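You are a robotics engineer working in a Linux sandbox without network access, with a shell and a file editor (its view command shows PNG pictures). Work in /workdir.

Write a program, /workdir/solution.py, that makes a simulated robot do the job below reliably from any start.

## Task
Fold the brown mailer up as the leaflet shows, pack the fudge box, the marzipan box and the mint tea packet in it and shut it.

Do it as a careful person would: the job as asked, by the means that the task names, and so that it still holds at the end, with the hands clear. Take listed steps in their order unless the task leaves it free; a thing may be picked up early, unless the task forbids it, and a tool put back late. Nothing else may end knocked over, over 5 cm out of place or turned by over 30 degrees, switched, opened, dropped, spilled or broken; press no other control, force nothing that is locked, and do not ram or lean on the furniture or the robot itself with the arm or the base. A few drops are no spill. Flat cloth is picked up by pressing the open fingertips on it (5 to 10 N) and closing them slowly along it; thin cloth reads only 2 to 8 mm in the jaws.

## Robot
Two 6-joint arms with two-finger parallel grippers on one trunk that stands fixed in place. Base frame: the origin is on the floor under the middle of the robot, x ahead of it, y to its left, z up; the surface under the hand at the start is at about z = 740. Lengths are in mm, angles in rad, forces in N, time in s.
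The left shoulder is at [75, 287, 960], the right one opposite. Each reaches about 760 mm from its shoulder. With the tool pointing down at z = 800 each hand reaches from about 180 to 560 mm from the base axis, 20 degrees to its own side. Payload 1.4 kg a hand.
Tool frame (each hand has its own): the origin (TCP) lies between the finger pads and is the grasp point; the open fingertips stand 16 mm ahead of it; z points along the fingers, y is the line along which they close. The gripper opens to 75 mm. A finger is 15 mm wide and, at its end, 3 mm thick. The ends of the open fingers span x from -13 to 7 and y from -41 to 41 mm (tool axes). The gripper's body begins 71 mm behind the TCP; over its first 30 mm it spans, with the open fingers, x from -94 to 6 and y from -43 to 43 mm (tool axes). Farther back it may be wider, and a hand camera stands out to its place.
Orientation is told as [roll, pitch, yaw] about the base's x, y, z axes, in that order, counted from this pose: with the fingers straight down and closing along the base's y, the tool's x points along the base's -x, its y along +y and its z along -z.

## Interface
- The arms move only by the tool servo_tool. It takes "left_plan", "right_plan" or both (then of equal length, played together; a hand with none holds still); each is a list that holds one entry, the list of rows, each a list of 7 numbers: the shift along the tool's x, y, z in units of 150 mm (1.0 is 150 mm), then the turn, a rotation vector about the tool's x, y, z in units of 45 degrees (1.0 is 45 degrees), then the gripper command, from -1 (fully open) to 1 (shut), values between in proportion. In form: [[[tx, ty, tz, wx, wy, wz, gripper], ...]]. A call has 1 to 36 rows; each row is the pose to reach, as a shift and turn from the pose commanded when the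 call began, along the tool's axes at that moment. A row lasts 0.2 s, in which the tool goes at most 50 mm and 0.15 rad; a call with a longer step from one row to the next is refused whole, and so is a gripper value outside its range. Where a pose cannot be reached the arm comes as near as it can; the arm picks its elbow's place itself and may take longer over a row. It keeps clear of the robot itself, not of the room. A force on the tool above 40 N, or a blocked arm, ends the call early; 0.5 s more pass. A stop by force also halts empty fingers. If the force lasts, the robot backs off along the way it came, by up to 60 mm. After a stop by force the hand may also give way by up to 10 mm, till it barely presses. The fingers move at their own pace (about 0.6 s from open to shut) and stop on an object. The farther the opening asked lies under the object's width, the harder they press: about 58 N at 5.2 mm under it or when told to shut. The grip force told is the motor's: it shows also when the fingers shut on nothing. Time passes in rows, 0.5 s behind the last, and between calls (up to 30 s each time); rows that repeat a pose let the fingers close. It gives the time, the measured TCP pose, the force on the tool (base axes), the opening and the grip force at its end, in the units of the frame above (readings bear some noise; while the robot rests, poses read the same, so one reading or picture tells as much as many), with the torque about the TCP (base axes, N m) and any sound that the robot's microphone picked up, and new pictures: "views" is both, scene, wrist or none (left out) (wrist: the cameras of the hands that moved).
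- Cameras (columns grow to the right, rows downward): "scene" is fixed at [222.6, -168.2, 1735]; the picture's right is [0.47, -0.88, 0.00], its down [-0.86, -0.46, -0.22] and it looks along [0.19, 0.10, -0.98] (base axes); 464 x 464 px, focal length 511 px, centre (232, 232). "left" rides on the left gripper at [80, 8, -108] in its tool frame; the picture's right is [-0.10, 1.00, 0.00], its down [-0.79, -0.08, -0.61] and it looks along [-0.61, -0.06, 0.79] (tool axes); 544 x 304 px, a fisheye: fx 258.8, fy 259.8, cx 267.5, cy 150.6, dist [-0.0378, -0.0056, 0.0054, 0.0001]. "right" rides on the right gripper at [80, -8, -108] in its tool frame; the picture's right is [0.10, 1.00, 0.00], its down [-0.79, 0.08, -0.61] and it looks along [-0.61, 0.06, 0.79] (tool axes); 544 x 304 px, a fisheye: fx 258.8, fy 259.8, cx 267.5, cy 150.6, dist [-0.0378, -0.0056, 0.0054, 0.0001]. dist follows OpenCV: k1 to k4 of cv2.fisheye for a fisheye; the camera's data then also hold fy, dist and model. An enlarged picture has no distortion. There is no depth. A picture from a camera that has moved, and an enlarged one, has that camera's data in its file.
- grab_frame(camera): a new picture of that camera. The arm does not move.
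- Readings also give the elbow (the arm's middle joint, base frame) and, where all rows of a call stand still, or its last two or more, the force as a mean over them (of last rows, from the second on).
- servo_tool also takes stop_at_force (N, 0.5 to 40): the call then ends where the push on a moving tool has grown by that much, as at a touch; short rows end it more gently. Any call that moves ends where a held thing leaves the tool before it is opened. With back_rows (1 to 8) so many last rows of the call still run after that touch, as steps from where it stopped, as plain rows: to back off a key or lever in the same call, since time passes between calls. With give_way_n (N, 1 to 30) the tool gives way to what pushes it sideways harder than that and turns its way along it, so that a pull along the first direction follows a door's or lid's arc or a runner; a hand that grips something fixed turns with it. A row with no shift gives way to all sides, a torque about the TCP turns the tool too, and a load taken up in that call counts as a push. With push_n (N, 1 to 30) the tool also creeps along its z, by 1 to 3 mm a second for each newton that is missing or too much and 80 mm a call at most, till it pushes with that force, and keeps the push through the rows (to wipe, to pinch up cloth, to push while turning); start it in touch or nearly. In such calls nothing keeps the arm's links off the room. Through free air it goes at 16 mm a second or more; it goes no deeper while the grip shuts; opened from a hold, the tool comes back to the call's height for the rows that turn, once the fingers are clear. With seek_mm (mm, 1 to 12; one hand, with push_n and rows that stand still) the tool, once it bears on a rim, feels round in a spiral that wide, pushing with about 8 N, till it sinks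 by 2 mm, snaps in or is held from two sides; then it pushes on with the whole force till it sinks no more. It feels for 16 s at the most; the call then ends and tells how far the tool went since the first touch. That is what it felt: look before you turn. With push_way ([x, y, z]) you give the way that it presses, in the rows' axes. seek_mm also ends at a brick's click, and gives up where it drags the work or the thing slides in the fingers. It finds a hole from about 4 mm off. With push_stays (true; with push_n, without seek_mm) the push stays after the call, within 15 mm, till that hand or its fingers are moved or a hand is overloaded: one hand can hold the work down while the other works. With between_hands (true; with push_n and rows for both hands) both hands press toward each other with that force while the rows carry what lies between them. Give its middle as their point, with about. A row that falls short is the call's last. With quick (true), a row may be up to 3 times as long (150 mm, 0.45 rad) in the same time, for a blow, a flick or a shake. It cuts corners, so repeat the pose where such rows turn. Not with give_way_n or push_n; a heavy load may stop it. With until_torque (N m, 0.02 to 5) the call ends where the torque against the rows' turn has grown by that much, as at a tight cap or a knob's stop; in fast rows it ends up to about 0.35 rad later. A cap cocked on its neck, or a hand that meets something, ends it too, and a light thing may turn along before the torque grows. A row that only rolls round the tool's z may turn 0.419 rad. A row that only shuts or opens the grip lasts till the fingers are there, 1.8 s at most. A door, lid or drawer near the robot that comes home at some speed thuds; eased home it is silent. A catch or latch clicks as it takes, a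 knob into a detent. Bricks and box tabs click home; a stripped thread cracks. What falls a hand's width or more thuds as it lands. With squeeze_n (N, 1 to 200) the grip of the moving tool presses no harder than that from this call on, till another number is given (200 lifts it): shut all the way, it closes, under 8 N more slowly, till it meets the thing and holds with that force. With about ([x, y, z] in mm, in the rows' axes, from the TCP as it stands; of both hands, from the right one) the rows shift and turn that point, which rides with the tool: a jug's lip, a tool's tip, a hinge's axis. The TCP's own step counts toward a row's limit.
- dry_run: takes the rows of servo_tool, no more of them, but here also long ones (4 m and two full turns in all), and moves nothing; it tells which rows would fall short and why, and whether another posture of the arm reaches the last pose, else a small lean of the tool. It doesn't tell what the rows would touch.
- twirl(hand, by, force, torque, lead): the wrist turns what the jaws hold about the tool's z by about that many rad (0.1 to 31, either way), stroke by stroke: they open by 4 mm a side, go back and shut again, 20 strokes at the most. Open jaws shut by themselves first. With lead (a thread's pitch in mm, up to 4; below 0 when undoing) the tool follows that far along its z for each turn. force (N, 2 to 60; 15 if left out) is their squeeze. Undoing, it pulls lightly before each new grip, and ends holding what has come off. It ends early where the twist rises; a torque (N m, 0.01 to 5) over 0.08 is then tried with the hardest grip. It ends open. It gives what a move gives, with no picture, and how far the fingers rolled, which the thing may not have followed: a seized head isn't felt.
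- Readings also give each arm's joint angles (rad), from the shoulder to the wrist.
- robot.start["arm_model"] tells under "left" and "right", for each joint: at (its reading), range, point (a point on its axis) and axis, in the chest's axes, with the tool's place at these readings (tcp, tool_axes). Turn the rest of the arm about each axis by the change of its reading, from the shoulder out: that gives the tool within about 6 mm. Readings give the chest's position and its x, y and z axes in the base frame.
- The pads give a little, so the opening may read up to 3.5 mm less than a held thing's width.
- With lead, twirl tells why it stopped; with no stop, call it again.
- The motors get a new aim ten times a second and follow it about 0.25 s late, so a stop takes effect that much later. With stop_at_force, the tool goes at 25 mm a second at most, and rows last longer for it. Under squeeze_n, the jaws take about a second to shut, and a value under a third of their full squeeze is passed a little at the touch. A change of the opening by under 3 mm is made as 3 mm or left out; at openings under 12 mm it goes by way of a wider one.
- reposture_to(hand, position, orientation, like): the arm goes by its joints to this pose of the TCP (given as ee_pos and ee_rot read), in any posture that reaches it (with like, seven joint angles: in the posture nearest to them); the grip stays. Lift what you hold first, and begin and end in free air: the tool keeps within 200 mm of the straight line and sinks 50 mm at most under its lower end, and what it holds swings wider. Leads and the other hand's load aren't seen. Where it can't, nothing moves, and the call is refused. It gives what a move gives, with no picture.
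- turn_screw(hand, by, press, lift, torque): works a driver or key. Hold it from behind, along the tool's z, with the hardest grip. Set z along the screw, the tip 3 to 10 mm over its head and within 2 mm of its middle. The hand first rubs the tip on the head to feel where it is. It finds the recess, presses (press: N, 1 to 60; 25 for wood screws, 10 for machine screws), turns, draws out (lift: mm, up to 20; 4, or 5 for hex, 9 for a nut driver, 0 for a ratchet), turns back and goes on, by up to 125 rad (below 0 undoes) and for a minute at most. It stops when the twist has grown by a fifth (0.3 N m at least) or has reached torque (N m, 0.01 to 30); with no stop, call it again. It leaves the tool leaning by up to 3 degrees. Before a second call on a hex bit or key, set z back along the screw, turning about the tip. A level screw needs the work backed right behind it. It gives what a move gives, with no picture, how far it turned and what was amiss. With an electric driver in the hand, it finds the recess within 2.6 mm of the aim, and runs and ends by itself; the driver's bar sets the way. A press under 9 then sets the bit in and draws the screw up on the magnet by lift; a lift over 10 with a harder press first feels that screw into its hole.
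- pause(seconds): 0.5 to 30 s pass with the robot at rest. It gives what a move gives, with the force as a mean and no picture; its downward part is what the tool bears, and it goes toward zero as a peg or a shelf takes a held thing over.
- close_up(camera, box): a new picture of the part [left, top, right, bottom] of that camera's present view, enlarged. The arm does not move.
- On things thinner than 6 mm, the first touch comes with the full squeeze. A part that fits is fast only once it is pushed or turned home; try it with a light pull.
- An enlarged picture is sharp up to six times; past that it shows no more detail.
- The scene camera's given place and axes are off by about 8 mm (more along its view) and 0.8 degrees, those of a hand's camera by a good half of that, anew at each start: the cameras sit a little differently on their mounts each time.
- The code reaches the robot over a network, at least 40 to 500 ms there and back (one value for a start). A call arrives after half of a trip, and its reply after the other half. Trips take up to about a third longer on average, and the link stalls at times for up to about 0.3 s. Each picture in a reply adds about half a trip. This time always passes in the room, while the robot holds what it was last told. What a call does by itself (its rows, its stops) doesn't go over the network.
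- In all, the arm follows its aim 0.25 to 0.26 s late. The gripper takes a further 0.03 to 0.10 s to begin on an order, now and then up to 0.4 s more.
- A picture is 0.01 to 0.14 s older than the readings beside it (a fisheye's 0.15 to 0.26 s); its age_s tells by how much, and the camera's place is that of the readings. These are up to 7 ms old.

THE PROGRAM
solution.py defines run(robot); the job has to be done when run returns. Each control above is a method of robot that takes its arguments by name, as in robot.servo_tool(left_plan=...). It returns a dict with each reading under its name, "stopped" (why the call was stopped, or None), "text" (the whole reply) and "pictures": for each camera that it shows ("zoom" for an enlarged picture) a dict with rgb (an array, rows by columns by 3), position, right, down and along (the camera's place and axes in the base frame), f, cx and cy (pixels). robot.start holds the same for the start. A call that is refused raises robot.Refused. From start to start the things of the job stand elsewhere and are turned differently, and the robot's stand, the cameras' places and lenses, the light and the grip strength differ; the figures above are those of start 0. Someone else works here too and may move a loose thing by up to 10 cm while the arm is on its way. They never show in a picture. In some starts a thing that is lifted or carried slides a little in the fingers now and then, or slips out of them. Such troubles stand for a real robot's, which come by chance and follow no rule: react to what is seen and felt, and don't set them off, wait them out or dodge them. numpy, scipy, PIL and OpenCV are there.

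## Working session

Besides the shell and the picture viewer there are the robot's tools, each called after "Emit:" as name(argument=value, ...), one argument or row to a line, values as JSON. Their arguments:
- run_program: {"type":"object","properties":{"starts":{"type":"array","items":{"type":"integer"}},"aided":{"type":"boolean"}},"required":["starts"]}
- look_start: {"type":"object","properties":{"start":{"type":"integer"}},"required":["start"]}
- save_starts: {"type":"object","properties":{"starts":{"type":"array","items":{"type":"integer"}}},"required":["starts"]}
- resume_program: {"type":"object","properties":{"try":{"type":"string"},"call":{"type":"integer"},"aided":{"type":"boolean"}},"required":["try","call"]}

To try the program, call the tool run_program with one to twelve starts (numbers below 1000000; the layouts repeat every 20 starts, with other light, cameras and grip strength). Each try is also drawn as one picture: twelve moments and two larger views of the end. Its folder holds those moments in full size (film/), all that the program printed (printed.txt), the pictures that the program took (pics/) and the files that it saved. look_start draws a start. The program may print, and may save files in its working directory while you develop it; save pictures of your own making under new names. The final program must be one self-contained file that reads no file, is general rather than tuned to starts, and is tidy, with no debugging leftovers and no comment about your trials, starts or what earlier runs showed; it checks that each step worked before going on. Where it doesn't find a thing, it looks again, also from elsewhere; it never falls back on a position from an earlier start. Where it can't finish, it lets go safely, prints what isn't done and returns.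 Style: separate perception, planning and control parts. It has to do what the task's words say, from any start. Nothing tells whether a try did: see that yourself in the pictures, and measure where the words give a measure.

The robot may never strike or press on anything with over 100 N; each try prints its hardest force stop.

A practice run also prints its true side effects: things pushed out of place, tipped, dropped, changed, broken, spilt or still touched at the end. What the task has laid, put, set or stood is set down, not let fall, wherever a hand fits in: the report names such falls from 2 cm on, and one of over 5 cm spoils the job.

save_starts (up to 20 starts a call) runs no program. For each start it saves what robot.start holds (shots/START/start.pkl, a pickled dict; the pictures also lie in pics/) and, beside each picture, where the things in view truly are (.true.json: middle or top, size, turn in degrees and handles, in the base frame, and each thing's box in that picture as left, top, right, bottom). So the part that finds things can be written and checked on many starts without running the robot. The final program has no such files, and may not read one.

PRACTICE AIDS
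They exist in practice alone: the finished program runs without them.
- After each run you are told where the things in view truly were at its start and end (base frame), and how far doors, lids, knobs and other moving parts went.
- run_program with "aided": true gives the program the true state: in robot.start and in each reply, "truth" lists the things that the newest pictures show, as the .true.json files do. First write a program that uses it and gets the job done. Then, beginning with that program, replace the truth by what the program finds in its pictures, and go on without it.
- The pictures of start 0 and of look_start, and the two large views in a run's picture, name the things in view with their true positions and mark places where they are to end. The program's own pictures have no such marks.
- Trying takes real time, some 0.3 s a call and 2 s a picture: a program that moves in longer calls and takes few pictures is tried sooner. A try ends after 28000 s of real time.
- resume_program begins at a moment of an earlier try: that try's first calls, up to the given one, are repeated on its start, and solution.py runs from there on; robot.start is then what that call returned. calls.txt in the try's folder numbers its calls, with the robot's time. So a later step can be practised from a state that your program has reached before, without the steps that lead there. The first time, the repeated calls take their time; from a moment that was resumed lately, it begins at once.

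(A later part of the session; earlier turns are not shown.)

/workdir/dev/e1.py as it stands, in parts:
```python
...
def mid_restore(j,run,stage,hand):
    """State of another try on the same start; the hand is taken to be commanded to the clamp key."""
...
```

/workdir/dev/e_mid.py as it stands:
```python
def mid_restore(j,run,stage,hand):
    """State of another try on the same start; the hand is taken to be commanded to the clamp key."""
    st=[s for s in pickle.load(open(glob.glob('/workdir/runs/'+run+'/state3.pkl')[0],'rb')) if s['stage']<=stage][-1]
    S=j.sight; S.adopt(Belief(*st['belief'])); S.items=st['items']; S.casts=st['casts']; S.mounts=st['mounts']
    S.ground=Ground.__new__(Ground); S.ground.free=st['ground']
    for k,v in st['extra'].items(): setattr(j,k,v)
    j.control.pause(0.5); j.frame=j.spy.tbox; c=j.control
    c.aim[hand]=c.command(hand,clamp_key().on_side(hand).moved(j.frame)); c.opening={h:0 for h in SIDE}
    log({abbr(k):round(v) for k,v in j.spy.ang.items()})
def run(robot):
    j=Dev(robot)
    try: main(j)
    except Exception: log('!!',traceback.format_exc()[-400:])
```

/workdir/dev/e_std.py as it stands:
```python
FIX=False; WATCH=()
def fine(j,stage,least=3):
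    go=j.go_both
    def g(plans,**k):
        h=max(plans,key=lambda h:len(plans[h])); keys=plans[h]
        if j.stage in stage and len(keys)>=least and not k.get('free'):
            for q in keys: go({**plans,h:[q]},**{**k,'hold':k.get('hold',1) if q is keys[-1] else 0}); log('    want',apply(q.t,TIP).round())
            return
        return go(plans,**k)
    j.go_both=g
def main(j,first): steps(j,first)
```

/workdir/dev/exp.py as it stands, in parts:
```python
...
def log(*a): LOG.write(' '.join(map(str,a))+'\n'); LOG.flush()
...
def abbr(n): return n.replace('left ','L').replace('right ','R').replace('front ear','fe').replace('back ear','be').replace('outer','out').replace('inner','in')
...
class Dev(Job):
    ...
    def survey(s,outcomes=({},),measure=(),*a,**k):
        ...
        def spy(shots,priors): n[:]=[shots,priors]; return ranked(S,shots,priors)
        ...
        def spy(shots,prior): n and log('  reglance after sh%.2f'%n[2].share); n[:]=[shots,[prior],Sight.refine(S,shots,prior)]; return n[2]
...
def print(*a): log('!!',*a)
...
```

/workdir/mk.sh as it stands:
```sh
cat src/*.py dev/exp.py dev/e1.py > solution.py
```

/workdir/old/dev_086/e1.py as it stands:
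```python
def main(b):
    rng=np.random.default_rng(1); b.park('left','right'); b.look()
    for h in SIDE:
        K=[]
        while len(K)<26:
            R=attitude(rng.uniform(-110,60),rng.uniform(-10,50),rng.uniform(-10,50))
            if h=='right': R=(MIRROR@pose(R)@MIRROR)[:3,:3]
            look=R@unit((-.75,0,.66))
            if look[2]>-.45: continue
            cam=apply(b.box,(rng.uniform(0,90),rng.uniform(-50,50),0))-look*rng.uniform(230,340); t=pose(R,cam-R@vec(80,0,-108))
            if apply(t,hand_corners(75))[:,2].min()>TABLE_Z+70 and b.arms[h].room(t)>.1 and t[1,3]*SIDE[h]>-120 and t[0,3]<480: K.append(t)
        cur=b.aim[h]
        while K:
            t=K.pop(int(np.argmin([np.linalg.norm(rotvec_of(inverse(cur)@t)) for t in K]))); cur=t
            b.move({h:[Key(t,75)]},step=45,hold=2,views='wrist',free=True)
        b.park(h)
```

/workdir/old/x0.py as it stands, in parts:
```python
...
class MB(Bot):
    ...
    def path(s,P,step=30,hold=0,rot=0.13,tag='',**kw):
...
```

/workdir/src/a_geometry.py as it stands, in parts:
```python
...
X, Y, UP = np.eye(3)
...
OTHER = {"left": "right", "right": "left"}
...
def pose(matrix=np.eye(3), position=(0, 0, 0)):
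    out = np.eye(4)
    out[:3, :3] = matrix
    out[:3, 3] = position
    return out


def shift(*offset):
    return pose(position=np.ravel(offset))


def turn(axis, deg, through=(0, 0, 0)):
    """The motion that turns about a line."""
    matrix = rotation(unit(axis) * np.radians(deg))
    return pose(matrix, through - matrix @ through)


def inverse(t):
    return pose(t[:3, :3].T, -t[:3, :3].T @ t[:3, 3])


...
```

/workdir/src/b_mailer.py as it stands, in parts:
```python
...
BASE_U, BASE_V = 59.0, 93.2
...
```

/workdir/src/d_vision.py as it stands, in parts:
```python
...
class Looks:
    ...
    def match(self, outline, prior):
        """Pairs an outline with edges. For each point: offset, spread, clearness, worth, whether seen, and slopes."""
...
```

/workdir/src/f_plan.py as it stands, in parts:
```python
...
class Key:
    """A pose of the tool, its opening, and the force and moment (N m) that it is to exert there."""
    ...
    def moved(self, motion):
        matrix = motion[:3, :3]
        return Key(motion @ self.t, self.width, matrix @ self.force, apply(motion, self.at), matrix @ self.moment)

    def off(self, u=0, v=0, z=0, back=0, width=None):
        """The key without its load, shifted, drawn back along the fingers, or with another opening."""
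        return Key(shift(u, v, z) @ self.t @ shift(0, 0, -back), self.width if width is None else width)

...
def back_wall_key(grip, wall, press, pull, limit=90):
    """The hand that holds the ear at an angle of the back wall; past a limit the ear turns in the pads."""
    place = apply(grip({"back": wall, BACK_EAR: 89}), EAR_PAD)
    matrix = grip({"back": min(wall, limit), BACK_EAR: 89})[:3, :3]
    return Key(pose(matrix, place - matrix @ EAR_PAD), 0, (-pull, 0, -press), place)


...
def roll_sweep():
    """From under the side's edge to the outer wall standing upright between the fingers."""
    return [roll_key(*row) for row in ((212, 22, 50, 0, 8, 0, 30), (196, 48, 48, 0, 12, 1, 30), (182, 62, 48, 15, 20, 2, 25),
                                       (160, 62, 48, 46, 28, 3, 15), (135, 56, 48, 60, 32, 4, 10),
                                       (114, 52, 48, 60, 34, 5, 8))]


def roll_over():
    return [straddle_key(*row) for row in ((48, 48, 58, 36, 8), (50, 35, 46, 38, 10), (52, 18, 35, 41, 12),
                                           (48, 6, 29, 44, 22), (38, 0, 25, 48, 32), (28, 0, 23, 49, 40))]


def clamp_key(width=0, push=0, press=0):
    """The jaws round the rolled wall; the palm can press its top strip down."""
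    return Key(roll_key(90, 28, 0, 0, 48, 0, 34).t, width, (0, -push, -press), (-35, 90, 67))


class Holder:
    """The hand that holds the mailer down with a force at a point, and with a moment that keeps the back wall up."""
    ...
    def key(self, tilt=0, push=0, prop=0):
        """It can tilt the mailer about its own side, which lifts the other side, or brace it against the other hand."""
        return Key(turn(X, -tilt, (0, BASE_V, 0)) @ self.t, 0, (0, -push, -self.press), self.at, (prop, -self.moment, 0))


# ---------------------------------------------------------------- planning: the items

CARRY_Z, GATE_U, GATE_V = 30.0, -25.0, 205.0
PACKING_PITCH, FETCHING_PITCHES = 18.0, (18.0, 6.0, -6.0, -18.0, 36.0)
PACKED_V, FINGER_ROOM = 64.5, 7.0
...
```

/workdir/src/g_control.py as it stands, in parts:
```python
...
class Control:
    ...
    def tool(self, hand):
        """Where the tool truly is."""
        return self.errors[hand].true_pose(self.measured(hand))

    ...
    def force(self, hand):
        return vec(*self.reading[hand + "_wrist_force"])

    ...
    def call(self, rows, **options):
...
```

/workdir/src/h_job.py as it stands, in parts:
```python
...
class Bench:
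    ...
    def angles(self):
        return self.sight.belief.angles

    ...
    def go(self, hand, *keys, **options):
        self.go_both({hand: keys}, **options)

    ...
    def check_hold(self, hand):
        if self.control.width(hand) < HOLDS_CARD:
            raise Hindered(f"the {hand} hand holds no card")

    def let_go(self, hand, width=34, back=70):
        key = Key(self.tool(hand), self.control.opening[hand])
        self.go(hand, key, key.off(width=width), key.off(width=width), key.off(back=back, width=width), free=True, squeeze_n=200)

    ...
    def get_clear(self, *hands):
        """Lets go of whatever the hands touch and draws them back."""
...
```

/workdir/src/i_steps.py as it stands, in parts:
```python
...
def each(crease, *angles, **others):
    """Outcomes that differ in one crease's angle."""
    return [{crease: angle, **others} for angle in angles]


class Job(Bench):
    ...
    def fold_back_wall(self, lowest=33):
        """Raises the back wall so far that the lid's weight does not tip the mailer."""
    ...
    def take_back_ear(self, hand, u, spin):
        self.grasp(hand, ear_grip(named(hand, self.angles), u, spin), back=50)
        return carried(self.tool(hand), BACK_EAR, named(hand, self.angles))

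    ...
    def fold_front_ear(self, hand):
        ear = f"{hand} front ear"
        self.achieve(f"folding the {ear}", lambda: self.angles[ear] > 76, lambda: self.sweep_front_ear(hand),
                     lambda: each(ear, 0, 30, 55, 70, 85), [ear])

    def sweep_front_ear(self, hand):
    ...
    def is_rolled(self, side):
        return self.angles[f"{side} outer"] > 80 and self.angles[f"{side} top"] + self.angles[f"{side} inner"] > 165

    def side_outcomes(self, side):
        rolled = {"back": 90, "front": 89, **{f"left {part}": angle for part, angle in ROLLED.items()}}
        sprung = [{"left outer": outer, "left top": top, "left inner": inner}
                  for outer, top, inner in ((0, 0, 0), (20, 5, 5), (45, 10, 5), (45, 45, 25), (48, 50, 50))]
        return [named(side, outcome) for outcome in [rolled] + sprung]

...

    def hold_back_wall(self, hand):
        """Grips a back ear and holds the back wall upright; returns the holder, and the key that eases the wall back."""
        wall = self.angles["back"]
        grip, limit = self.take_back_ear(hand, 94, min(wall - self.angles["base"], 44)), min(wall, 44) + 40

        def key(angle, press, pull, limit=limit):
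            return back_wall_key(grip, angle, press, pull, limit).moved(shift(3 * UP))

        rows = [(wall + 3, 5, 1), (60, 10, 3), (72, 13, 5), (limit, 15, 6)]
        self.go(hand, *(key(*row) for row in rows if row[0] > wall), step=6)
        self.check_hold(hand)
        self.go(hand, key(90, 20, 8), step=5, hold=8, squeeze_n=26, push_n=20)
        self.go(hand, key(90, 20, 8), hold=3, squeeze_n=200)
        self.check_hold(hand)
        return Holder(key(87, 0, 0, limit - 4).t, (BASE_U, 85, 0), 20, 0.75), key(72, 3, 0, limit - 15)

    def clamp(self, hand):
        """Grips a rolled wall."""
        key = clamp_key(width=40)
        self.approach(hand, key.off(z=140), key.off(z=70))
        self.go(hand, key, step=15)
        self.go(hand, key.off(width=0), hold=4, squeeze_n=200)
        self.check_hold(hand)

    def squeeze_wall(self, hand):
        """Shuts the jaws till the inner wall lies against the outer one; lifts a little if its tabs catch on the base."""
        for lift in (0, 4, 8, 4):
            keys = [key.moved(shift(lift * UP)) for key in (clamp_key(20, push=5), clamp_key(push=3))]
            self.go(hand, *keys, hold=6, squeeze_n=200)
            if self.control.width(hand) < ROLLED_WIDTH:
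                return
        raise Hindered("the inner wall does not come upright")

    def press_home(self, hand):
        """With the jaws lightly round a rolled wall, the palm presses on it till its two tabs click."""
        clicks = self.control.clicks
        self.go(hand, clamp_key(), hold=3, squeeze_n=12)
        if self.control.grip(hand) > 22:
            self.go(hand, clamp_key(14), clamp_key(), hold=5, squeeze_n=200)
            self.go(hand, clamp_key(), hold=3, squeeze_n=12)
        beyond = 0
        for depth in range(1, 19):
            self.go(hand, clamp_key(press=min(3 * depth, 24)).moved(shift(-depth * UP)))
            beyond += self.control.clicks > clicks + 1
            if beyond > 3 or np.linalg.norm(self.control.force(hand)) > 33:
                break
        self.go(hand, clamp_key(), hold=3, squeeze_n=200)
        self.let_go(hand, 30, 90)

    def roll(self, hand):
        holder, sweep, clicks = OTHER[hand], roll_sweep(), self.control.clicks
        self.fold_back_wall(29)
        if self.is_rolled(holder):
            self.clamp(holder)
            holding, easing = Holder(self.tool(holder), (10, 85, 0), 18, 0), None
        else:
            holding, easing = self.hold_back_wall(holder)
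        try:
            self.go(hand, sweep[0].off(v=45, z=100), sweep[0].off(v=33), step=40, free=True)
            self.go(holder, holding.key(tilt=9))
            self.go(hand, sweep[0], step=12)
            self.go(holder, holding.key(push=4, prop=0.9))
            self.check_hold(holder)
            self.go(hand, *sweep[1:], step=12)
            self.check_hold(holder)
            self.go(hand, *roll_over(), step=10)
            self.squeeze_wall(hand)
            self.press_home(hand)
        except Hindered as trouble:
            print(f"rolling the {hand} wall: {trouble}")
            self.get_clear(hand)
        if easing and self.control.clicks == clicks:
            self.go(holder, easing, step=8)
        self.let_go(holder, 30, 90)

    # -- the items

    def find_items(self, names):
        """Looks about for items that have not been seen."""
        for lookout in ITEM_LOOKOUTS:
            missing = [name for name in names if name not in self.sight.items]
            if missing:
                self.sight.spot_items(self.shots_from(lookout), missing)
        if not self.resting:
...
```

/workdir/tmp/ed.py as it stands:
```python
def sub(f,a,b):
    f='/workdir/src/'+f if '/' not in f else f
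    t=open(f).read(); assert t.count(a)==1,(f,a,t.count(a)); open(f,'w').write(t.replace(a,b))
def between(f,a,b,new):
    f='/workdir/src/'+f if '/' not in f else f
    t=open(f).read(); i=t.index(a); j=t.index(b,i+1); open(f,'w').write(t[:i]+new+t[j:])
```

View /workdir/tmp/a.png

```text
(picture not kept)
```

```bash
cd /workdir && cat dev/e_std.py dev/e_mid.py > dev/e1.py; cat >> dev/e1.py <<'EOF'
def main(j):
    hand='left'; mid_restore(j,'147_start22',7,hand); j.stage=8; depth=0; c=j.control
    for k in range(30):
        hard=np.linalg.norm(c.force(hand))>29
        depth+=0 if hard else 1
        j.go(hand, clamp_key(press=min(3 * depth, 24)).moved(shift(-depth * UP)),hold=6 if hard else 1)
        if c.clicks>1: break
    log({abbr(k):round(v,1) for k,v in j.spy.ang.items()})
EOF
sh mk.sh
```

```text
(no output)
```

Emit:
resume_program(
  try="146_start22",
  call=212,
  aided=true,
)

```text
start 22: the program ran to its end; ended at 622 s after 31 calls; force stops 0; side effects: gift box right back ear is still touched; gift box left side is still touched; gift box left inner is still touched; gift box right dust is still touched; gift box left roll is still touched; picture: runs/149_start22/film.png
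truly, at the start (base frame, mm): brown mailer middle [343.0, 41.0, 741.0], turned -59.0 degrees; fudge box middle [593.0, 267.0, 749.0], turned -36.0 degrees; brown mailer inside top [346.0, 43.0, 743.0], turned -59.0 degrees; marzipan box middle [282.0, -226.0, 749.0], turned 26.0 degrees; mint tea packet middle [597.0, -202.0, 749.0], turned -40.0 degrees; brown mailer right front ear middle [326.0, -104.0, 741.0], turned to -0.0 degrees (shut 90.0, open 0.0); brown mailer right outer wall middle [407.0, -66.0, 741.0], turned to -0.0 degrees (shut 90.0, open 0.0); brown mailer right wall top middle [425.0, -96.0, 741.0], turned to 0.0 degrees (shut 90.0, open 0.0); brown mailer left outer wall middle [279.0, 148.0, 741.0], turned to -0.0 degrees (shut 90.0, open 0.0); brown mailer right inner wall middle [442.0, -126.0, 741.0], turned to 0.0 degrees (shut 90.0, open 0.0); brown mailer left wall top middle [261.0, 178.0, 741.0], turned to 0.0 degrees (shut 90.0, open 0.0); brown mailer front wall middle [265.0, -5.0, 741.0], turned to 0.0 degrees (shut 90.0, open 0.0); brown mailer left back ear middle [360.0, 187.0, 741.0], turned to 0.0 degrees (shut 90.0, open 0.0); brown mailer left inner wall middle [243.0, 208.0, 741.0], turned to 0.0 degrees (shut 90.0, open 0.0); brown mailer left front ear middle [207.0, 95.0, 741.0], turned to -0.0 degrees (shut 90.0, open 0.0); long slat middle [411.0, -303.0, 770.0], turned -180.0 degrees
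truly, at the end (base frame, mm): brown mailer middle [353.0, 52.0, 741.0], turned -89.0 degrees; fudge box middle [593.0, 267.0, 749.0], turned -36.0 degrees; brown mailer inside top [357.0, 52.0, 743.0], turned -89.0 degrees; marzipan box middle [282.0, -226.0, 749.0], turned 26.0 degrees; mint tea packet middle [597.0, -202.0, 749.0], turned -40.0 degrees; brown mailer left outer wall middle [352.0, 146.0, 773.0], turned to 89.9 degrees (shut 90.0, open 0.0); brown mailer left inner wall middle [352.0, 139.0, 776.0], turned to 109.7 degrees (shut 90.0, open 0.0); brown mailer right back ear middle [387.0, -39.0, 771.0], turned to 86.7 degrees (shut 90.0, open 0.0); brown mailer left wall top middle [352.0, 142.0, 806.0], turned to 70.4 degrees (shut 90.0, open 0.0); brown mailer right outer wall middle [355.0, -73.0, 742.0], turned to 0.6 degrees (shut 90.0, open 0.0); brown mailer left front ear middle [315.0, 142.0, 775.0], turned to 89.6 degrees (shut 90.0, open 0.0); brown mailer right front ear middle [316.0, -48.0, 774.0], turned to 69.1 degrees (shut 90.0, open 0.0); brown mailer right wall top middle [355.0, -108.0, 742.0], turned to 0.1 degrees (shut 90.0, open 0.0); brown mailer back wall middle [411.0, 53.0, 773.0], turned to 91.4 degrees (shut 90.0, open 0.0); brown mailer right lid wing middle [414.0, -52.0, 863.0], turned to -1.9 degrees (shut 90.0, open 0.0); brown mailer left lid wing middle [411.0, 158.0, 863.0], turned to -1.5 degrees (shut 90.0, open 0.0)
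truly, parts that move: brown mailer right front ear turns from 90 (shut) to 0 (open) degrees: -0 at the start, -0 to 69.1 on the way, 69.1 at the end; brown mailer right outer wall turns from 90 (shut) to 0 (open) degrees: -0 at the start, -0 to 0.6 on the way, 0.6 at the end; brown mailer right wall top turns from 90 (shut) to 0 (open) degrees: 0 at the start, 0 to 0.1 on the way, 0.1 at the end; brown mailer left outer wall turns from 90 (shut) to 0 (open) degrees: -0 at the start, -0 to 90.4 on the way, 89.9 at the end; brown mailer right inner wall turns from 90 (shut) to 0 (open) degrees: 0 at the start, 0 to 0 on the way, 0 at the end; brown mailer left wall top turns from 90 (shut) to 0 (open) degrees: 0 at the start, 0 to 70.4 on the way, 70.4 at the end; brown mailer front wall turns from 90 (shut) to 0 (open) degrees: 0 at the start, 0 to 0 on the way, 0 at the end; brown mailer left back ear turns from 90 (shut) to 0 (open) degrees: 0 at the start, 0 to 0 on the way, 0 at the end
```

```bash
cd /workdir && ./lg "" 160
```

```text
--- 149_start22
213
{'Lout': 90, 'Lin': 121, 'Rbe': 87, 'Ltop': 59, 'Rout': 1, 'Lfe': 90, 'Rfe': 69, 'Rtop': 0, 'back': 91, 'Rwing': -2, 'Lwing': -2}
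214 L[20 93 20] F[-4 3 2] w9/14
215 L[20 94 19] F[-5 1 13] w9/14
216 L[20 94 19] F[-10 4 20] w9/14 Lin=120 Ltop=60
217 L[19 94 17] F[-9 3 32] w9/15
218 L[20 94 18] F[-11 3 30] w9/14 Lin=117 Ltop=63
219 L[20 94 18] F[-12 3 30] w9/15 Lin=115 Ltop=65
220 L[20 94 18] F[-11 2 29] w9/14
221 L[20 94 18] F[-10 2 28] w9/14 Ltop=66
222 L[20 94 18] F[-11 3 28] w9/15 Lin=113
223 L[20 94 18] F[-11 3 28] w9/14
224 L[20 94 18] F[-10 2 26] w9/15
225 L[19 95 16] F[-11 3 32] w9/15 Ltop=68
226 L[19 95 16] F[-11 4 31] w9/14 Lin=111
227 L[19 95 16] F[-10 4 31] w9/15
228 L[19 95 16] F[-10 5 30] w9/15
229 L[19 95 16] F[-10 3 31] w9/15
230 L[20 95 16] F[-9 4 31] w9/15
231 L[20 95 16] F[-11 3 30] w9/15 Ltop=70
232 L[20 95 16] F[-10 5 31] w9/15
233 L[20 95 16] F[-10 5 30] w9/14
234 L[20 95 16] F[-10 3 31] w9/15
235 L[20 95 16] F[-10 3 30] w9/15
236 L[20 95 16] F[-10 4 30] w9/15
237 L[20 95 16] F[-10 4 30] w9/15
238 L[20 95 16] F[-10 3 31] w9/15
239 L[20 95 16] F[-9 4 30] w9/15
240 L[20 95 16] F[-9 3 31] w9/16 Lin=110
241 L[20 95 16] F[-10 4 30] w9/15
242 L[20 95 16] F[-9 4 30] w9/15
243 L[20 95 16] F[-9 3 31] w9/15
{'Lout': 89.9, 'Lin': 109.7, 'Rbe': 86.7, 'Ltop': 70.4, 'Rout': 0.6, 'Lfe': 89.6, 'Rfe': 69.1, 'Rtop': 0.1, 'back': 91.4, 'Rwing': -1.9, 'Lwing': -1.5}
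```

```bash
cd /workdir && cat dev/e_std.py dev/e_mid.py > dev/e1.py; cat >> dev/e1.py <<'EOF'
def main(j):
    hand='left'; mid_restore(j,'147_start22',7,hand); j.stage=8; depth=0; c=j.control
    for k in range(4):
        m=j.frame@turn(Y,2.5,(59,0,0))@inverse(j.frame)
        c.call({'right':[(m@c.aim['right'],0)]*3})
        if j.spy.ang['back']<87.5: break
    for k in range(14):
        hard=np.linalg.norm(c.force(hand))>29
        depth+=0 if hard else 1
        j.go(hand, clamp_key(press=min(3 * depth, 24)).moved(shift(-depth * UP)),hold=6 if hard else 1)
        if c.clicks>1: break
    log({abbr(k):round(v,1) for k,v in j.spy.ang.items()})
EOF
sh mk.sh
```

```text
(no output)
```

Emit:
resume_program(
  try="146_start22",
  call=212,
  aided=true,
)

```text
start 22: the program ran to its end; ended at 594 s after 19 calls; force stops 0; side effects: gift box right back ear is still touched; gift box left side is still touched; gift box left inner is still touched; gift box lid is still touched; gift box right dust is still touched; gift box left roll is still touched; picture: runs/150_start22/film.png
truly, at the start (base frame, mm): brown mailer middle [343.0, 41.0, 741.0], turned -59.0 degrees; fudge box middle [593.0, 267.0, 749.0], turned -36.0 degrees; brown mailer inside top [346.0, 43.0, 743.0], turned -59.0 degrees; marzipan box middle [282.0, -226.0, 749.0], turned 26.0 degrees; mint tea packet middle [597.0, -202.0, 749.0], turned -40.0 degrees; brown mailer right front ear middle [326.0, -104.0, 741.0], turned to -0.0 degrees (shut 90.0, open 0.0); brown mailer right outer wall middle [407.0, -66.0, 741.0], turned to -0.0 degrees (shut 90.0, open 0.0); brown mailer right wall top middle [425.0, -96.0, 741.0], turned to 0.0 degrees (shut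 90.0, open 0.0); brown mailer left outer wall middle [279.0, 148.0, 741.0], turned to -0.0 degrees (shut 90.0, open 0.0); brown mailer right inner wall middle [442.0, -126.0, 741.0], turned to 0.0 degrees (shut 90.0, open 0.0); brown mailer left wall top middle [261.0, 178.0, 741.0], turned to 0.0 degrees (shut 90.0, open 0.0); brown mailer front wall middle [265.0, -5.0, 741.0], turned to 0.0 degrees (shut 90.0, open 0.0); brown mailer left back ear middle [360.0, 187.0, 741.0], turned to 0.0 degrees (shut 90.0, open 0.0); brown mailer left inner wall middle [243.0, 208.0, 741.0], turned to 0.0 degrees (shut 90.0, open 0.0); brown mailer left front ear middle [207.0, 95.0, 741.0], turned to -0.0 degrees (shut 90.0, open 0.0); long slat middle [411.0, -303.0, 770.0], turned -180.0 degrees
truly, at the end (base frame, mm): brown mailer middle [354.0, 54.0, 741.0], turned -89.0 degrees; fudge box middle [593.0, 267.0, 749.0], turned -36.0 degrees; brown mailer inside top [358.0, 54.0, 743.0], turned -89.0 degrees; marzipan box middle [282.0, -226.0, 749.0], turned 26.0 degrees; mint tea packet middle [597.0, -202.0, 749.0], turned -40.0 degrees; brown mailer left outer wall middle [352.0, 147.0, 773.0], turned to 90.2 degrees (shut 90.0, open 0.0); brown mailer left inner wall middle [352.0, 141.0, 775.0], turned to 102.1 degrees (shut 90.0, open 0.0); brown mailer right back ear middle [390.0, -36.0, 772.0], turned to 86.1 degrees (shut 90.0, open 0.0); brown mailer left back ear middle [386.0, 145.0, 772.0], turned to 89.8 degrees (shut 90.0, open 0.0); brown mailer left wall top middle [352.0, 144.0, 805.0], turned to 78.2 degrees (shut 90.0, open 0.0); brown mailer left front ear middle [316.0, 143.0, 774.0], turned to 89.8 degrees (shut 90.0, open 0.0); brown mailer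 right outer wall middle [358.0, -71.0, 742.0], turned to 0.6 degrees (shut 90.0, open 0.0); brown mailer right front ear middle [319.0, -46.0, 774.0], turned to 69.0 degrees (shut 90.0, open 0.0); brown mailer right wall top middle [359.0, -105.0, 742.0], turned to 0.1 degrees (shut 90.0, open 0.0); brown mailer back wall middle [414.0, 56.0, 773.0], turned to 88.8 degrees (shut 90.0, open 0.0); brown mailer right lid wing middle [437.0, -49.0, 859.0], turned to -3.2 degrees (shut 90.0, open 0.0)
truly, parts that move: brown mailer right front ear turns from 90 (shut) to 0 (open) degrees: -0 at the start, -0 to 69 on the way, 69 at the end; brown mailer right outer wall turns from 90 (shut) to 0 (open) degrees: -0 at the start, -0 to 0.6 on the way, 0.6 at the end; brown mailer right wall top turns from 90 (shut) to 0 (open) degrees: 0 at the start, 0 to 0.1 on the way, 0.1 at the end; brown mailer left outer wall turns from 90 (shut) to 0 (open) degrees: -0 at the start, -0 to 90.4 on the way, 90.2 at the end; brown mailer right inner wall turns from 90 (shut) to 0 (open) degrees: 0 at the start, 0 to 0 on the way, -0 at the end; brown mailer left wall top turns from 90 (shut) to 0 (open) degrees: 0 at the start, 0 to 78.2 on the way, 78.2 at the end; brown mailer front wall turns from 90 (shut) to 0 (open) degrees: 0 at the start, 0 to 0 on the way, 0 at the end; brown mailer left back ear turns from 90 (shut) to 0 (open) degrees: 0 at the start, 0 to 89.8 on the way, 89.8 at the end
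```

```bash
cd /workdir && ./lg "" 160; python3 - <<'EOF'
import glob,re
for d in sorted(glob.glob('/workdir/runs/139_*')+glob.glob('/workdir/runs/145_*')+glob.glob('/workdir/runs/147_*')):
    A={}; st=0; out=[]; press=False
    for l in open(d+'/log.txt'):
        if l.startswith('=='): st=int(l.split()[1])
        for k,v in re.findall(r'(\w+)=(-?\d+)(?!~)\b',l) if l.startswith('#') else (): A[k]=int(v)
        m=re.match(r'#\S+ ([LR])\[.*?\] F\[(.*?)\] w(\d+)(/\d+)?',l)
        if st in (8,9) and m:
            h=m[1]
            if m[3] in('22','23','24','25') : out.append('| s%d b%d %d/%d'%(st,A['back'],A.get(h+'top',0),A.get(h+'in',0)))
            if 'click' in l: out.append('F%s top%d'%(m[2].split()[-1],A[h+'top']))
    print(d[-11:],' '.join(out))
EOF
```

```text
--- 150_start22
213
{'Lout': 90, 'Lin': 121, 'Rbe': 87, 'Ltop': 59, 'Rout': 1, 'Lfe': 90, 'Rfe': 69, 'Rtop': 0, 'back': 91, 'Rwing': -2, 'Lwing': -2}
214 R[15 -91 21] F[-2 -3 11] w2 M[354 54]2
215 R[15 -91 21] F[-5 -3 11] w2
216 R[15 -90 22] F[-3 -2 10] w2
217 R[15 -91 22] F[-4 -3 11] w2 back=89
218 L[20 94 20] F[-3 2 7] w9/13
219 L[20 95 19] F[-5 1 14] w9/14 Lin=119 Ltop=60
220 L[20 96 19] F[-8 4 23] w9/15
221 L[20 95 18] F[-8 4 26] w9/15 Lin=115 Ltop=64
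222 L[20 96 17] F[-9 4 31] w9/15 Lin=113 Ltop=67
223 L[20 96 17] F[-14 2 30] w9/15 Lin=110 Ltop=70
224 L[21 96 17] F[-14 1 28] w9/14
225 L[21 96 17] F[-13 1 28] w9/15 Lin=108 Ltop=72
226 L[21 96 17] F[-13 3 28] w9/15
227 L[21 96 17] F[-12 1 28] w9/15
228 L[21 96 17] F[-12 1 27] w9/15 Lin=106 Ltop=74
229 L[21 96 17] F[-12 1 26] w9/15
230 L[20 97 15] F[-9 2 30] w9/16 Lin=104 Ltop=76 M[354 54]1
231 L[20 96 15] F[-9 1 30] w9/15 Lin=102 Ltop=78
{'Lout': 90.2, 'Lin': 102.1, 'Rbe': 86.1, 'Ltop': 78.2, 'Rout': 0.6, 'Lfe': 89.8, 'Rfe': 69.0, 'Rtop': 0.1, 'back': 88.8, 'Rwing': -3.2, 'Lwing': -1.5, 'Rin': -
/139_start1 | s8 b92 40/126 | s8 b92 40/126 | s8 b89 66/104 F23. top80 F15. top80
139_start13 | s8 b90 80/86 F22. top80 F14. top80
139_start14 | s8 b88 77/90 F28. top81 F13. top80
139_start16 | s8 b89 81/87 F18. top80 F17. top80
/139_start2 | s8 b88 79/90 F24. top80 | s9 b88 98/62 F15. top80
/139_start5 | s8 b88 76/92 F28. top80 F15. top80
145_start11 | s8 b89 77/92 F29. top83 | s9 b89 99/60 F15. top79
145_start15 | s8 b88 80/86 F18. top80 | s9 b90 99/60 F16. top80
145_start17 | s8 b86 78/90 F30. top81 F16. top80
145_start18 | s8 b81 69/98 F32. top80 | s9 b91 127/9 | s9 b87 66/1 | s9 b87 148/7 | s9 b87 157/13
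145_start19 | s8 b87 81/86 | s8 b87 81/86 F23. top82 | s9 b89 98/61 F15. top80
/145_start6 | s8 b89 80/86 | s8 b89 80/86 F28. top81 | s9 b91 98/62 F14. top80
/145_start8 | s8 b85 85/81 F24. top81 | s9 b86 98/61 F17. top80
/145_start9 
147_start22 | s8 b92 70/101 | s8 b88 73/98 F30. top80 | s9 b90 99/60 F18. top80
```

```bash
cd /workdir && python3 - <<'EOF'
import sys; sys.path.insert(0,'tmp')
from ed import *
f='src/f_plan.py'
sub(f,'''        return Key(turn(X, -tilt, (0, BASE_V, 0)) @ self.t, 0, (0, -push, -self.press), self.at, (prop, -self.moment, 0))
''','''        return Key(turn(X, -tilt, (0, BASE_V, 0)) @ self.t, 0, (0, -push, -self.press), self.at, (prop, -self.moment, 0))


def leant_back(t, deg):
    """A tool pose that holds the back wall, with the wall let back by an angle."""
    return turn(Y, deg, (BASE_U, 0, 0)) @ t
''')
f='src/i_steps.py'
between(f,'    def hold_back_wall(self, hand):','    def clamp(self, hand):','''    def hold_back_wall(self, hand):
        """Grips a back ear and holds the back wall a little short of upright, so that the side wall passes it freely."""
        wall = self.angles["back"]
        grip, limit = self.take_back_ear(hand, 94, min(wall - self.angles["base"], 44)), min(wall, 44) + 40

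        def key(angle, press, pull):
            return back_wall_key(grip, angle, press, pull, limit).moved(shift(3 * UP))

        rows = [(wall + 3, 5, 1), (60, 10, 3), (72, 13, 5), (limit, 15, 6)]
        self.go(hand, *(key(*row) for row in rows if row[0] > wall), step=6)
        self.check_hold(hand)
        self.go(hand, key(90, 20, 8), step=5, hold=8, squeeze_n=26, push_n=20)
        self.go(hand, key(90, 20, 8), hold=3, squeeze_n=200)
        self.check_hold(hand)
        return Holder(leant_back(self.tool(hand), 7), (BASE_U, 85, 0), 20, 0.7)

    def release_back_ear(self, hand):
        """Opens inwards and leaves upwards, so as not to bend the front ear out."""
        key = Key(self.tool(hand), 0)
        opened = key.off(v=-4, width=16)
        self.go(hand, key, opened, opened, opened.off(z=30, back=10), opened.off(z=50, back=40), free=True, squeeze_n=200)

''')
sub(f,'''            self.go(hand, *keys, hold=6, squeeze_n=200)
            if self.control.width''','''            self.go(hand, *keys, hold=6, squeeze_n=200)
            self.check_hold(hand)
            if self.control.width''')
between(f,'''        beyond = 0
        for depth in range(1, 19):''','''        self.go(hand, clamp_key(), hold=3, squeeze_n=200)
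        self.let_go(hand, 30, 90)''','''        depth = beyond = 0
        for _ in range(30):
            force = np.linalg.norm(self.control.force(hand))
            beyond += self.control.clicks > clicks + 1
            if beyond > 3 or beyond and force > 28:
                break
            depth += np.interp(force, (14, 22, 30, 32), (1, 0.5, 0.4, 0))
            self.go(hand, clamp_key(press=min(3 * depth, 24)).moved(shift(-depth * UP)), hold=5 if force > 26 else 1)
''')
between(f,'    def roll(self, hand):','    # -- the items','''    def roll(self, hand):
        holder, sweep, clicks = OTHER[hand], roll_sweep(), self.control.clicks
        by_ear, ear = not self.is_rolled(holder), f"{hand} front ear"
        if self.angles[f"{hand} outer"] < 20:
            self.survey(each(ear, self.angles[ear], 68, 50), [ear])
            self.fold_front_ear(hand)
        self.fold_back_wall(29)
        holding = self.hold_back_wall(holder) if by_ear else self.hold_rolled_wall(holder)
        try:
            self.go(hand, sweep[0].off(v=45, z=100), sweep[0].off(v=33), step=40, free=True)
            self.go(holder, holding.key(tilt=9))
            self.go(hand, sweep[0], step=12)
            self.go(holder, holding.key(push=4, prop=0.9))
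            self.check_hold(holder)
            self.go(hand, *sweep[1:], step=12)
            self.check_hold(holder)
            self.go(hand, *roll_over(), step=10)
            self.squeeze_wall(hand)
            self.press_home(hand)
        except Hindered as trouble:
            print(f"rolling the {hand} wall: {trouble}")
            self.get_clear(hand)
        if not by_ear:
            return self.let_go(holder, 30, 90)
        if self.control.clicks == clicks:
            self.go(holder, Key(leant_back(holding.t, 25), 0, -3 * UP), step=8)
        self.release_back_ear(holder)

''')
sub(f,'''    def squeeze_wall(self, hand):''','''    def hold_rolled_wall(self, hand):
        self.clamp(hand)
        return Holder(self.tool(hand), (10, 85, 0), 18, 0)

    def squeeze_wall(self, hand):''')
sub(f,'''for outer, top, inner in ((0, 0, 0), (20, 5, 5), (45, 10, 5), (45, 45, 25), (48, 50, 50))]''',
 '''for outer, top, inner in ((0, 0, 0), (3, 70, 5), (20, 5, 5), (45, 10, 5), (45, 45, 25), (50, 45, 65))]''')
sub(f,'''lambda: self.angles[ear] > 76, lambda: self.sweep_front_ear(hand),''','''lambda: self.angles[ear] > 77, lambda: self.sweep_front_ear(hand),''')
EOF
cat tmp/ed.py; cat dev/e_std.py > dev/e1.py; echo 'def main(j,first): steps(j,max(first,8),9)' >> dev/e1.py; sh mk.sh; ./sm 139_start1 | head -3 | cut -c1-600
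```

```text
def sub(f,a,b):
    f='/workdir/src/'+f if '/' not in f else f
    t=open(f).read(); assert t.count(a)==1,(f,a,t.count(a)); open(f,'w').write(t.replace(a,b))
def between(f,a,b,new):
    f='/workdir/src/'+f if '/' not in f else f
    t=open(f).read(); i=t.index(a); j=t.index(b,i+1); open(f,'w').write(t[:i]+new+t[j:])
--- 139_start1 [0] [1] @15 @23 [2] @35 Lbe=3 @47 Lbe=29 @58 Lbe=89 [3] @70 Rbe=17 @81 Rbe=90 [4] @94 back=25 EASED r -0.02 raise_back_wall 1750 @107 back=36 [5] @111 front=-0 base=36 @120 front=83 base=0 [6] @135n4 Lfe=84 [7] @150n4 Rfe=84 [8] EASED r -0.02 hold_back_wall 1847 EASED r -0.02 hold_back_wall 1848 @180n6sh0.73 Lout=51 Ltop:54/36 Lin:54/72 back:44/80 
 !! rolling the left wall: row 2 (left hand): limit at 42 N 
 @206 Lout=92 [9] @226sh0.85 Rout=93 [10] @237 packed? fudg [25.9 69.4] (array([-3., 46., 12]), '-1', 0) @250 packed? mint [-74.1 -28.4] (array([-16., -51., 12]), '-3', 0 @263 packed? marz [-15.9 22.5] (array([-7., 2., 12]), '1', 0) [11] @279sh0.85 flap=57 lid=3 [12] @293n4sh0.82 Rwing=100 [13] @307n4sh0.83 Lwing=99 [14] shut? False -0.8~0.7 sh0.83 0.9 Exception ignored on flushing sys.stdout:
BrokenPipeError: [Errno 32] Broken pipe
Exception ignored on flushing sys.stdout:
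BrokenPipeError: [Errno 32] Broken pipe
Exception ignored on flushing sys.stdout:
BrokenPipeError: [Errno 32] Broken pipe
```

Emit:
resume_program(
  try="145_start18",
  call=129,
  aided=true,
)

```text
start 18: the program ran to its end; ended at 485 s after 50 calls; force stops 0; side effects: none; picture: runs/151_start18/film.png
truly, at the start (base frame, mm): brown mailer middle [300.0, 17.0, 741.0], turned -105.0 degrees; fudge box middle [450.0, 346.0, 749.0], turned 5.0 degrees; brown mailer inside top [304.0, 16.0, 743.0], turned -105.0 degrees; marzipan box middle [438.0, -219.0, 749.0], turned 7.0 degrees; mint tea packet middle [623.0, -167.0, 749.0], turned -157.0 degrees; short slat middle [411.0, -423.0, 770.0], turned -180.0 degrees; brown mailer left outer wall middle [332.0, 138.0, 741.0], turned to -0.0 degrees (shut 90.0, open 0.0); long slat middle [411.0, -383.0, 770.0], turned -180.0 degrees; brown mailer left wall top middle [341.0, 171.0, 741.0], turned to 0.0 degrees (shut 90.0, open 0.0); brown mailer left front ear middle [244.0, 152.0, 741.0], turned to -0.0 degrees (shut 90.0, open 0.0); brown mailer left inner wall middle [350.0, 204.0, 741.0], turned to 0.0 degrees (shut 90.0, open 0.0); brown mailer left back ear middle [416.0, 106.0, 741.0], turned to 0.0 degrees (shut 90.0, open 0.0); short slat middle [411.0, -343.0, 770.0], turned -180.0 degrees; brown mailer front wall middle [213.0, 40.0, 741.0], turned to 0.0 degrees (shut 90.0, open 0.0); slat stand middle [411.0, -363.0, 752.0], turned -90.0 degrees; brown mailer back wall middle [388.0, -6.0, 741.0], turned to -0.0 degrees (shut 90.0, open 0.0)
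truly, at the end (base frame, mm): brown mailer middle [373.0, 69.0, 741.0], turned -84.0 degrees; fudge box middle [450.0, 346.0, 749.0], turned 5.0 degrees; brown mailer inside top [377.0, 70.0, 743.0], turned -84.0 degrees; marzipan box middle [438.0, -219.0, 749.0], turned 7.0 degrees; mint tea packet middle [623.0, -167.0, 749.0], turned -157.0 degrees; brown mailer left lid wing middle [423.0, 180.0, 863.0], turned to 0.1 degrees (shut 90.0, open 0.0); brown mailer left wall top middle [363.0, 159.0, 805.0], turned to 78.7 degrees (shut 90.0, open 0.0); brown mailer right lid wing middle [445.0, -29.0, 863.0], turned to 0.1 degrees (shut 90.0, open 0.0); brown mailer right wall top middle [382.0, -21.0, 805.0], turned to 84.2 degrees (shut 90.0, open 0.0); brown mailer left outer wall middle [363.0, 162.0, 773.0], turned to 89.7 degrees (shut 90.0, open 0.0); brown mailer left inner wall middle [364.0, 155.0, 775.0], turned to 100.5 degrees (shut 90.0, open 0.0); brown mailer right outer wall middle [383.0, -24.0, 773.0], turned to 89.6 degrees (shut 90.0, open 0.0); brown mailer right inner wall middle [382.0, -17.0, 774.0], turned to 95.1 degrees (shut 90.0, open 0.0); brown mailer tuck flap middle [437.0, 76.0, 947.0], turned to -0.0 degrees (shut 90.0, open 0.0); long slat middle [411.0, -303.0, 770.0], turned -180.0 degrees; brown mailer lid middle [434.0, 76.0, 862.0], turned to -0.6 degrees (shut 90.0, open 0.0)
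truly, parts that move: brown mailer left outer wall turns from 90 (shut) to 0 (open) degrees: -0 at the start, -0 to 92 on the way, 89.7 at the end; brown mailer left wall top turns from 90 (shut) to 0 (open) degrees: 0 at the start, 0 to 80.8 on the way, 78.7 at the end; brown mailer left front ear turns from 90 (shut) to 0 (open) degrees: -0 at the start, -13.3 to 145.3 on the way, 89.5 at the end; brown mailer left inner wall turns from 90 (shut) to 0 (open) degrees: 0 at the start, 0 to 111.3 on the way, 100.5 at the end; brown mailer left back ear turns from 90 (shut) to 0 (open) degrees: 0 at the start, 0 to 153.9 on the way, 89.5 at the end; brown mailer front wall turns from 90 (shut) to 0 (open) degrees: 0 at the start, 0 to 142.7 on the way, 88.9 at the end; brown mailer back wall turns from 90 (shut) to 0 (open) degrees: -0 at the start, -0 to 87.8 on the way, 87.8 at the end; brown mailer right inner wall turns from 90 (shut) to 0 (open) degrees: 0 at the start, 0 to 106.7 on the way, 95.1 at the end
```

```bash
cd /workdir && ./lg "" 140
```

```text
--- 151_start18
resume 0.6 145_start18/st stage 7
== 8 roll the first side wall
130 L[-40 211 173] F[-4 0 0] w75 R[-43 -209 174] F[4 2 1] w75 M[369 70]0
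131 L[2 181 211] F[-1 0 -2] w75 R[0 -179 212] F[1 0 -2] w75
132 L[-39 208 174] F[0 0 2] w75 R[-44 -212 173] F[3 1 0] w75
S@132 n4 sh0.89 Lfe=85~2.9 d[1 -1]0.3
133 R[65 -88 93] F[0 0 2] w31
 glance sh0.91/68 [-1 -1 0] d[1 -1]0.9
134 R[63 -90 45] F[0 0 2] w31
135 R[64 -90 45] F[-10 -6 2] w2 M[369 68]0
136 R[27 -95 34] F[-2 -3 18] w2 M[367 67]0 back=70
137 R[12 -97 20] F[8 0 24] w2 M[367 68]0 Rbe=88 back=88
138 R[12 -97 21] F[3 -4 20] w2
139 L[28 247 21] F[0 1 1] w0
140 R[16 -105 24] F[-2 3 18] w2 M[367 67]0 t7 Rbe=86 Rout=7 back=82
141 L[26 212 18] F[5 3 -4] w0
142 R[17 -97 25] F[-4 -5 24] w2 Lin=4 Lout=8 Ltop=4 M[367 68]0 Rout=1
143 L[1 86 77] F[0 4 4] w60 Lbe=105 Lfe=105 Lin=12 Lout=92 Ltop=25 M[363 65]3 Rbe=90
144 L[-7 78 38] F[1 0 1] w29 row 11 (left hand): the held thing left the tool; the comman Lbe=89 Lfe=89 Lin=70 Lout=88 Ltop=78
145 L[23 84 17] F[-10 2 11] w23 R[17 -97 24] F[-3 -4 23] w2 Lin=90 M[364 65]3
146 L[24 87 20] F[1 -2 -7] w9/57 Lin=111 Lout=90 Ltop=69
147 L[24 88 20] F[5 -6 -6] w9/13
148 L[24 89 19] F[3 -2 -2] w9/13
149 L[23 89 18] F[0 -2 11] w9/13
150 L[22 88 18] F[0 -1 15] w9/14 Lin=109 Ltop=71
151 L[22 88 18] F[5 -4 11] w9/13
152 L[23 90 17] F[-6 1 22] w9/14 Lin=104 Ltop=77 back=83
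153 L[23 90 16] F[-10 2 28] w9/13 Lin=100 Ltop=80 {'heard': 'click, click'}
154 L[26 89 21] F[1 -2 -11] w9/56 M[364 65]3 t1
155 L[-37 92 85] F[2 -1 -4] w30 M[364 66]3 t1 back=86
156 R[-9 -93 102] F[1 0 -5] w16 M[364 66]3 front=87
157 L[-39 211 172] F[-4 0 -2] w75 R[-41 -213 174] F[-6 -3 -1] w75
S@157 n2 sh0.90 Lout=91~1.6 d[-1 -1]0.4 Lin:96/100
== 9 roll the second side wall
158 L[-28 213 171] F[6 2 0] w75 R[-53 -209 173] F[6 2 0] w75
S@158 n2 sh0.94 Rfe=84~3.5 d[2 -2]0.4
159 L[30 89 96] F[-1 0 3] w40
 glance sh0.92/69 [0 -2 0] d[2 0]0.6
160 L[32 90 25] F[-2 2 4] w40
161 L[33 89 26] F[-2 2 2] w9/57 M[365 64]3
162 R[28 -248 23] F[-1 -2 3] w0 M[365 63]3
163 L[29 96 22] F[-3 -2 15] w9/58 M[364 66]3 t7
164 R[27 -213 19] F[5 -2 -4] w0 M[364 67]3 t7
165 L[30 90 22] F[-2 6 15] w9/56 M[365 66]2 Rin=4 Rout=9 Rtop=5
166 R[2 -88 79] F[-1 -4 4] w60 Rfe=90 Rin=12 Rout=90 Rtop=28
167 R[26 -83 24] F[-18 -5 24] w26/19 M[375 69]8 Rin=62 Rtop=98
168 R[28 -88 26] F[-4 -1 4] w9/57 M[376 70]8 Rin=107 Rtop=74
169 R[28 -89 25] F[-8 -5 7] w9/14
170 R[28 -89 25] F[-6 -3 12] w9/14
171 R[28 -89 24] F[-6 -2 14] w9/14 Rin=102 Rtop=78
172 R[29 -89 21] F[-4 1 12] w10/11 Rin=100 Rtop=80 {'heard': 'click, click'}
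173 R[29 -89 20] F[-4 2 12] w10/10
174 R[29 -89 19] F[-8 -2 15] w10/10 back=87
175 R[29 -90 18] F[-8 -4 22] w10/10 Rin=97 Rtop=84
176 R[29 -87 22] F[-2 0 -4] w9/57 M[375 71]7
177 R[-34 -87 81] F[0 -1 -4] w30 M[373 70]6 Rin=95
178 L[-28 93 84] F[1 0 -4] w30 M[373 69]6
179 L[-27 213 171] F[-6 0 -2] w75 R[-53 -208 172] F[-5 0 -2] w75
S@179 n2 sh0.87 Rout=94~1.5 d[-1 -1]0.7 Rout:94/90
END stage 9 cpu 5 calls 50 {'Lout': 90, 'Ltop': 79, 'Lfe': 90, 'Lin': 100, 'Lbe': 90, 'front': 89, 'back': 88, 'Rin': 95, 'Rtop': 84, 'Rout'
```

```bash
cd /workdir && sed -i 's/leant_back(self.tool(hand), 7)/leant_back(self.tool(hand), 6)/' src/i_steps.py && cp dev/e_std.py dev/e1.py && sh mk.sh
```

```text
(no output)
```

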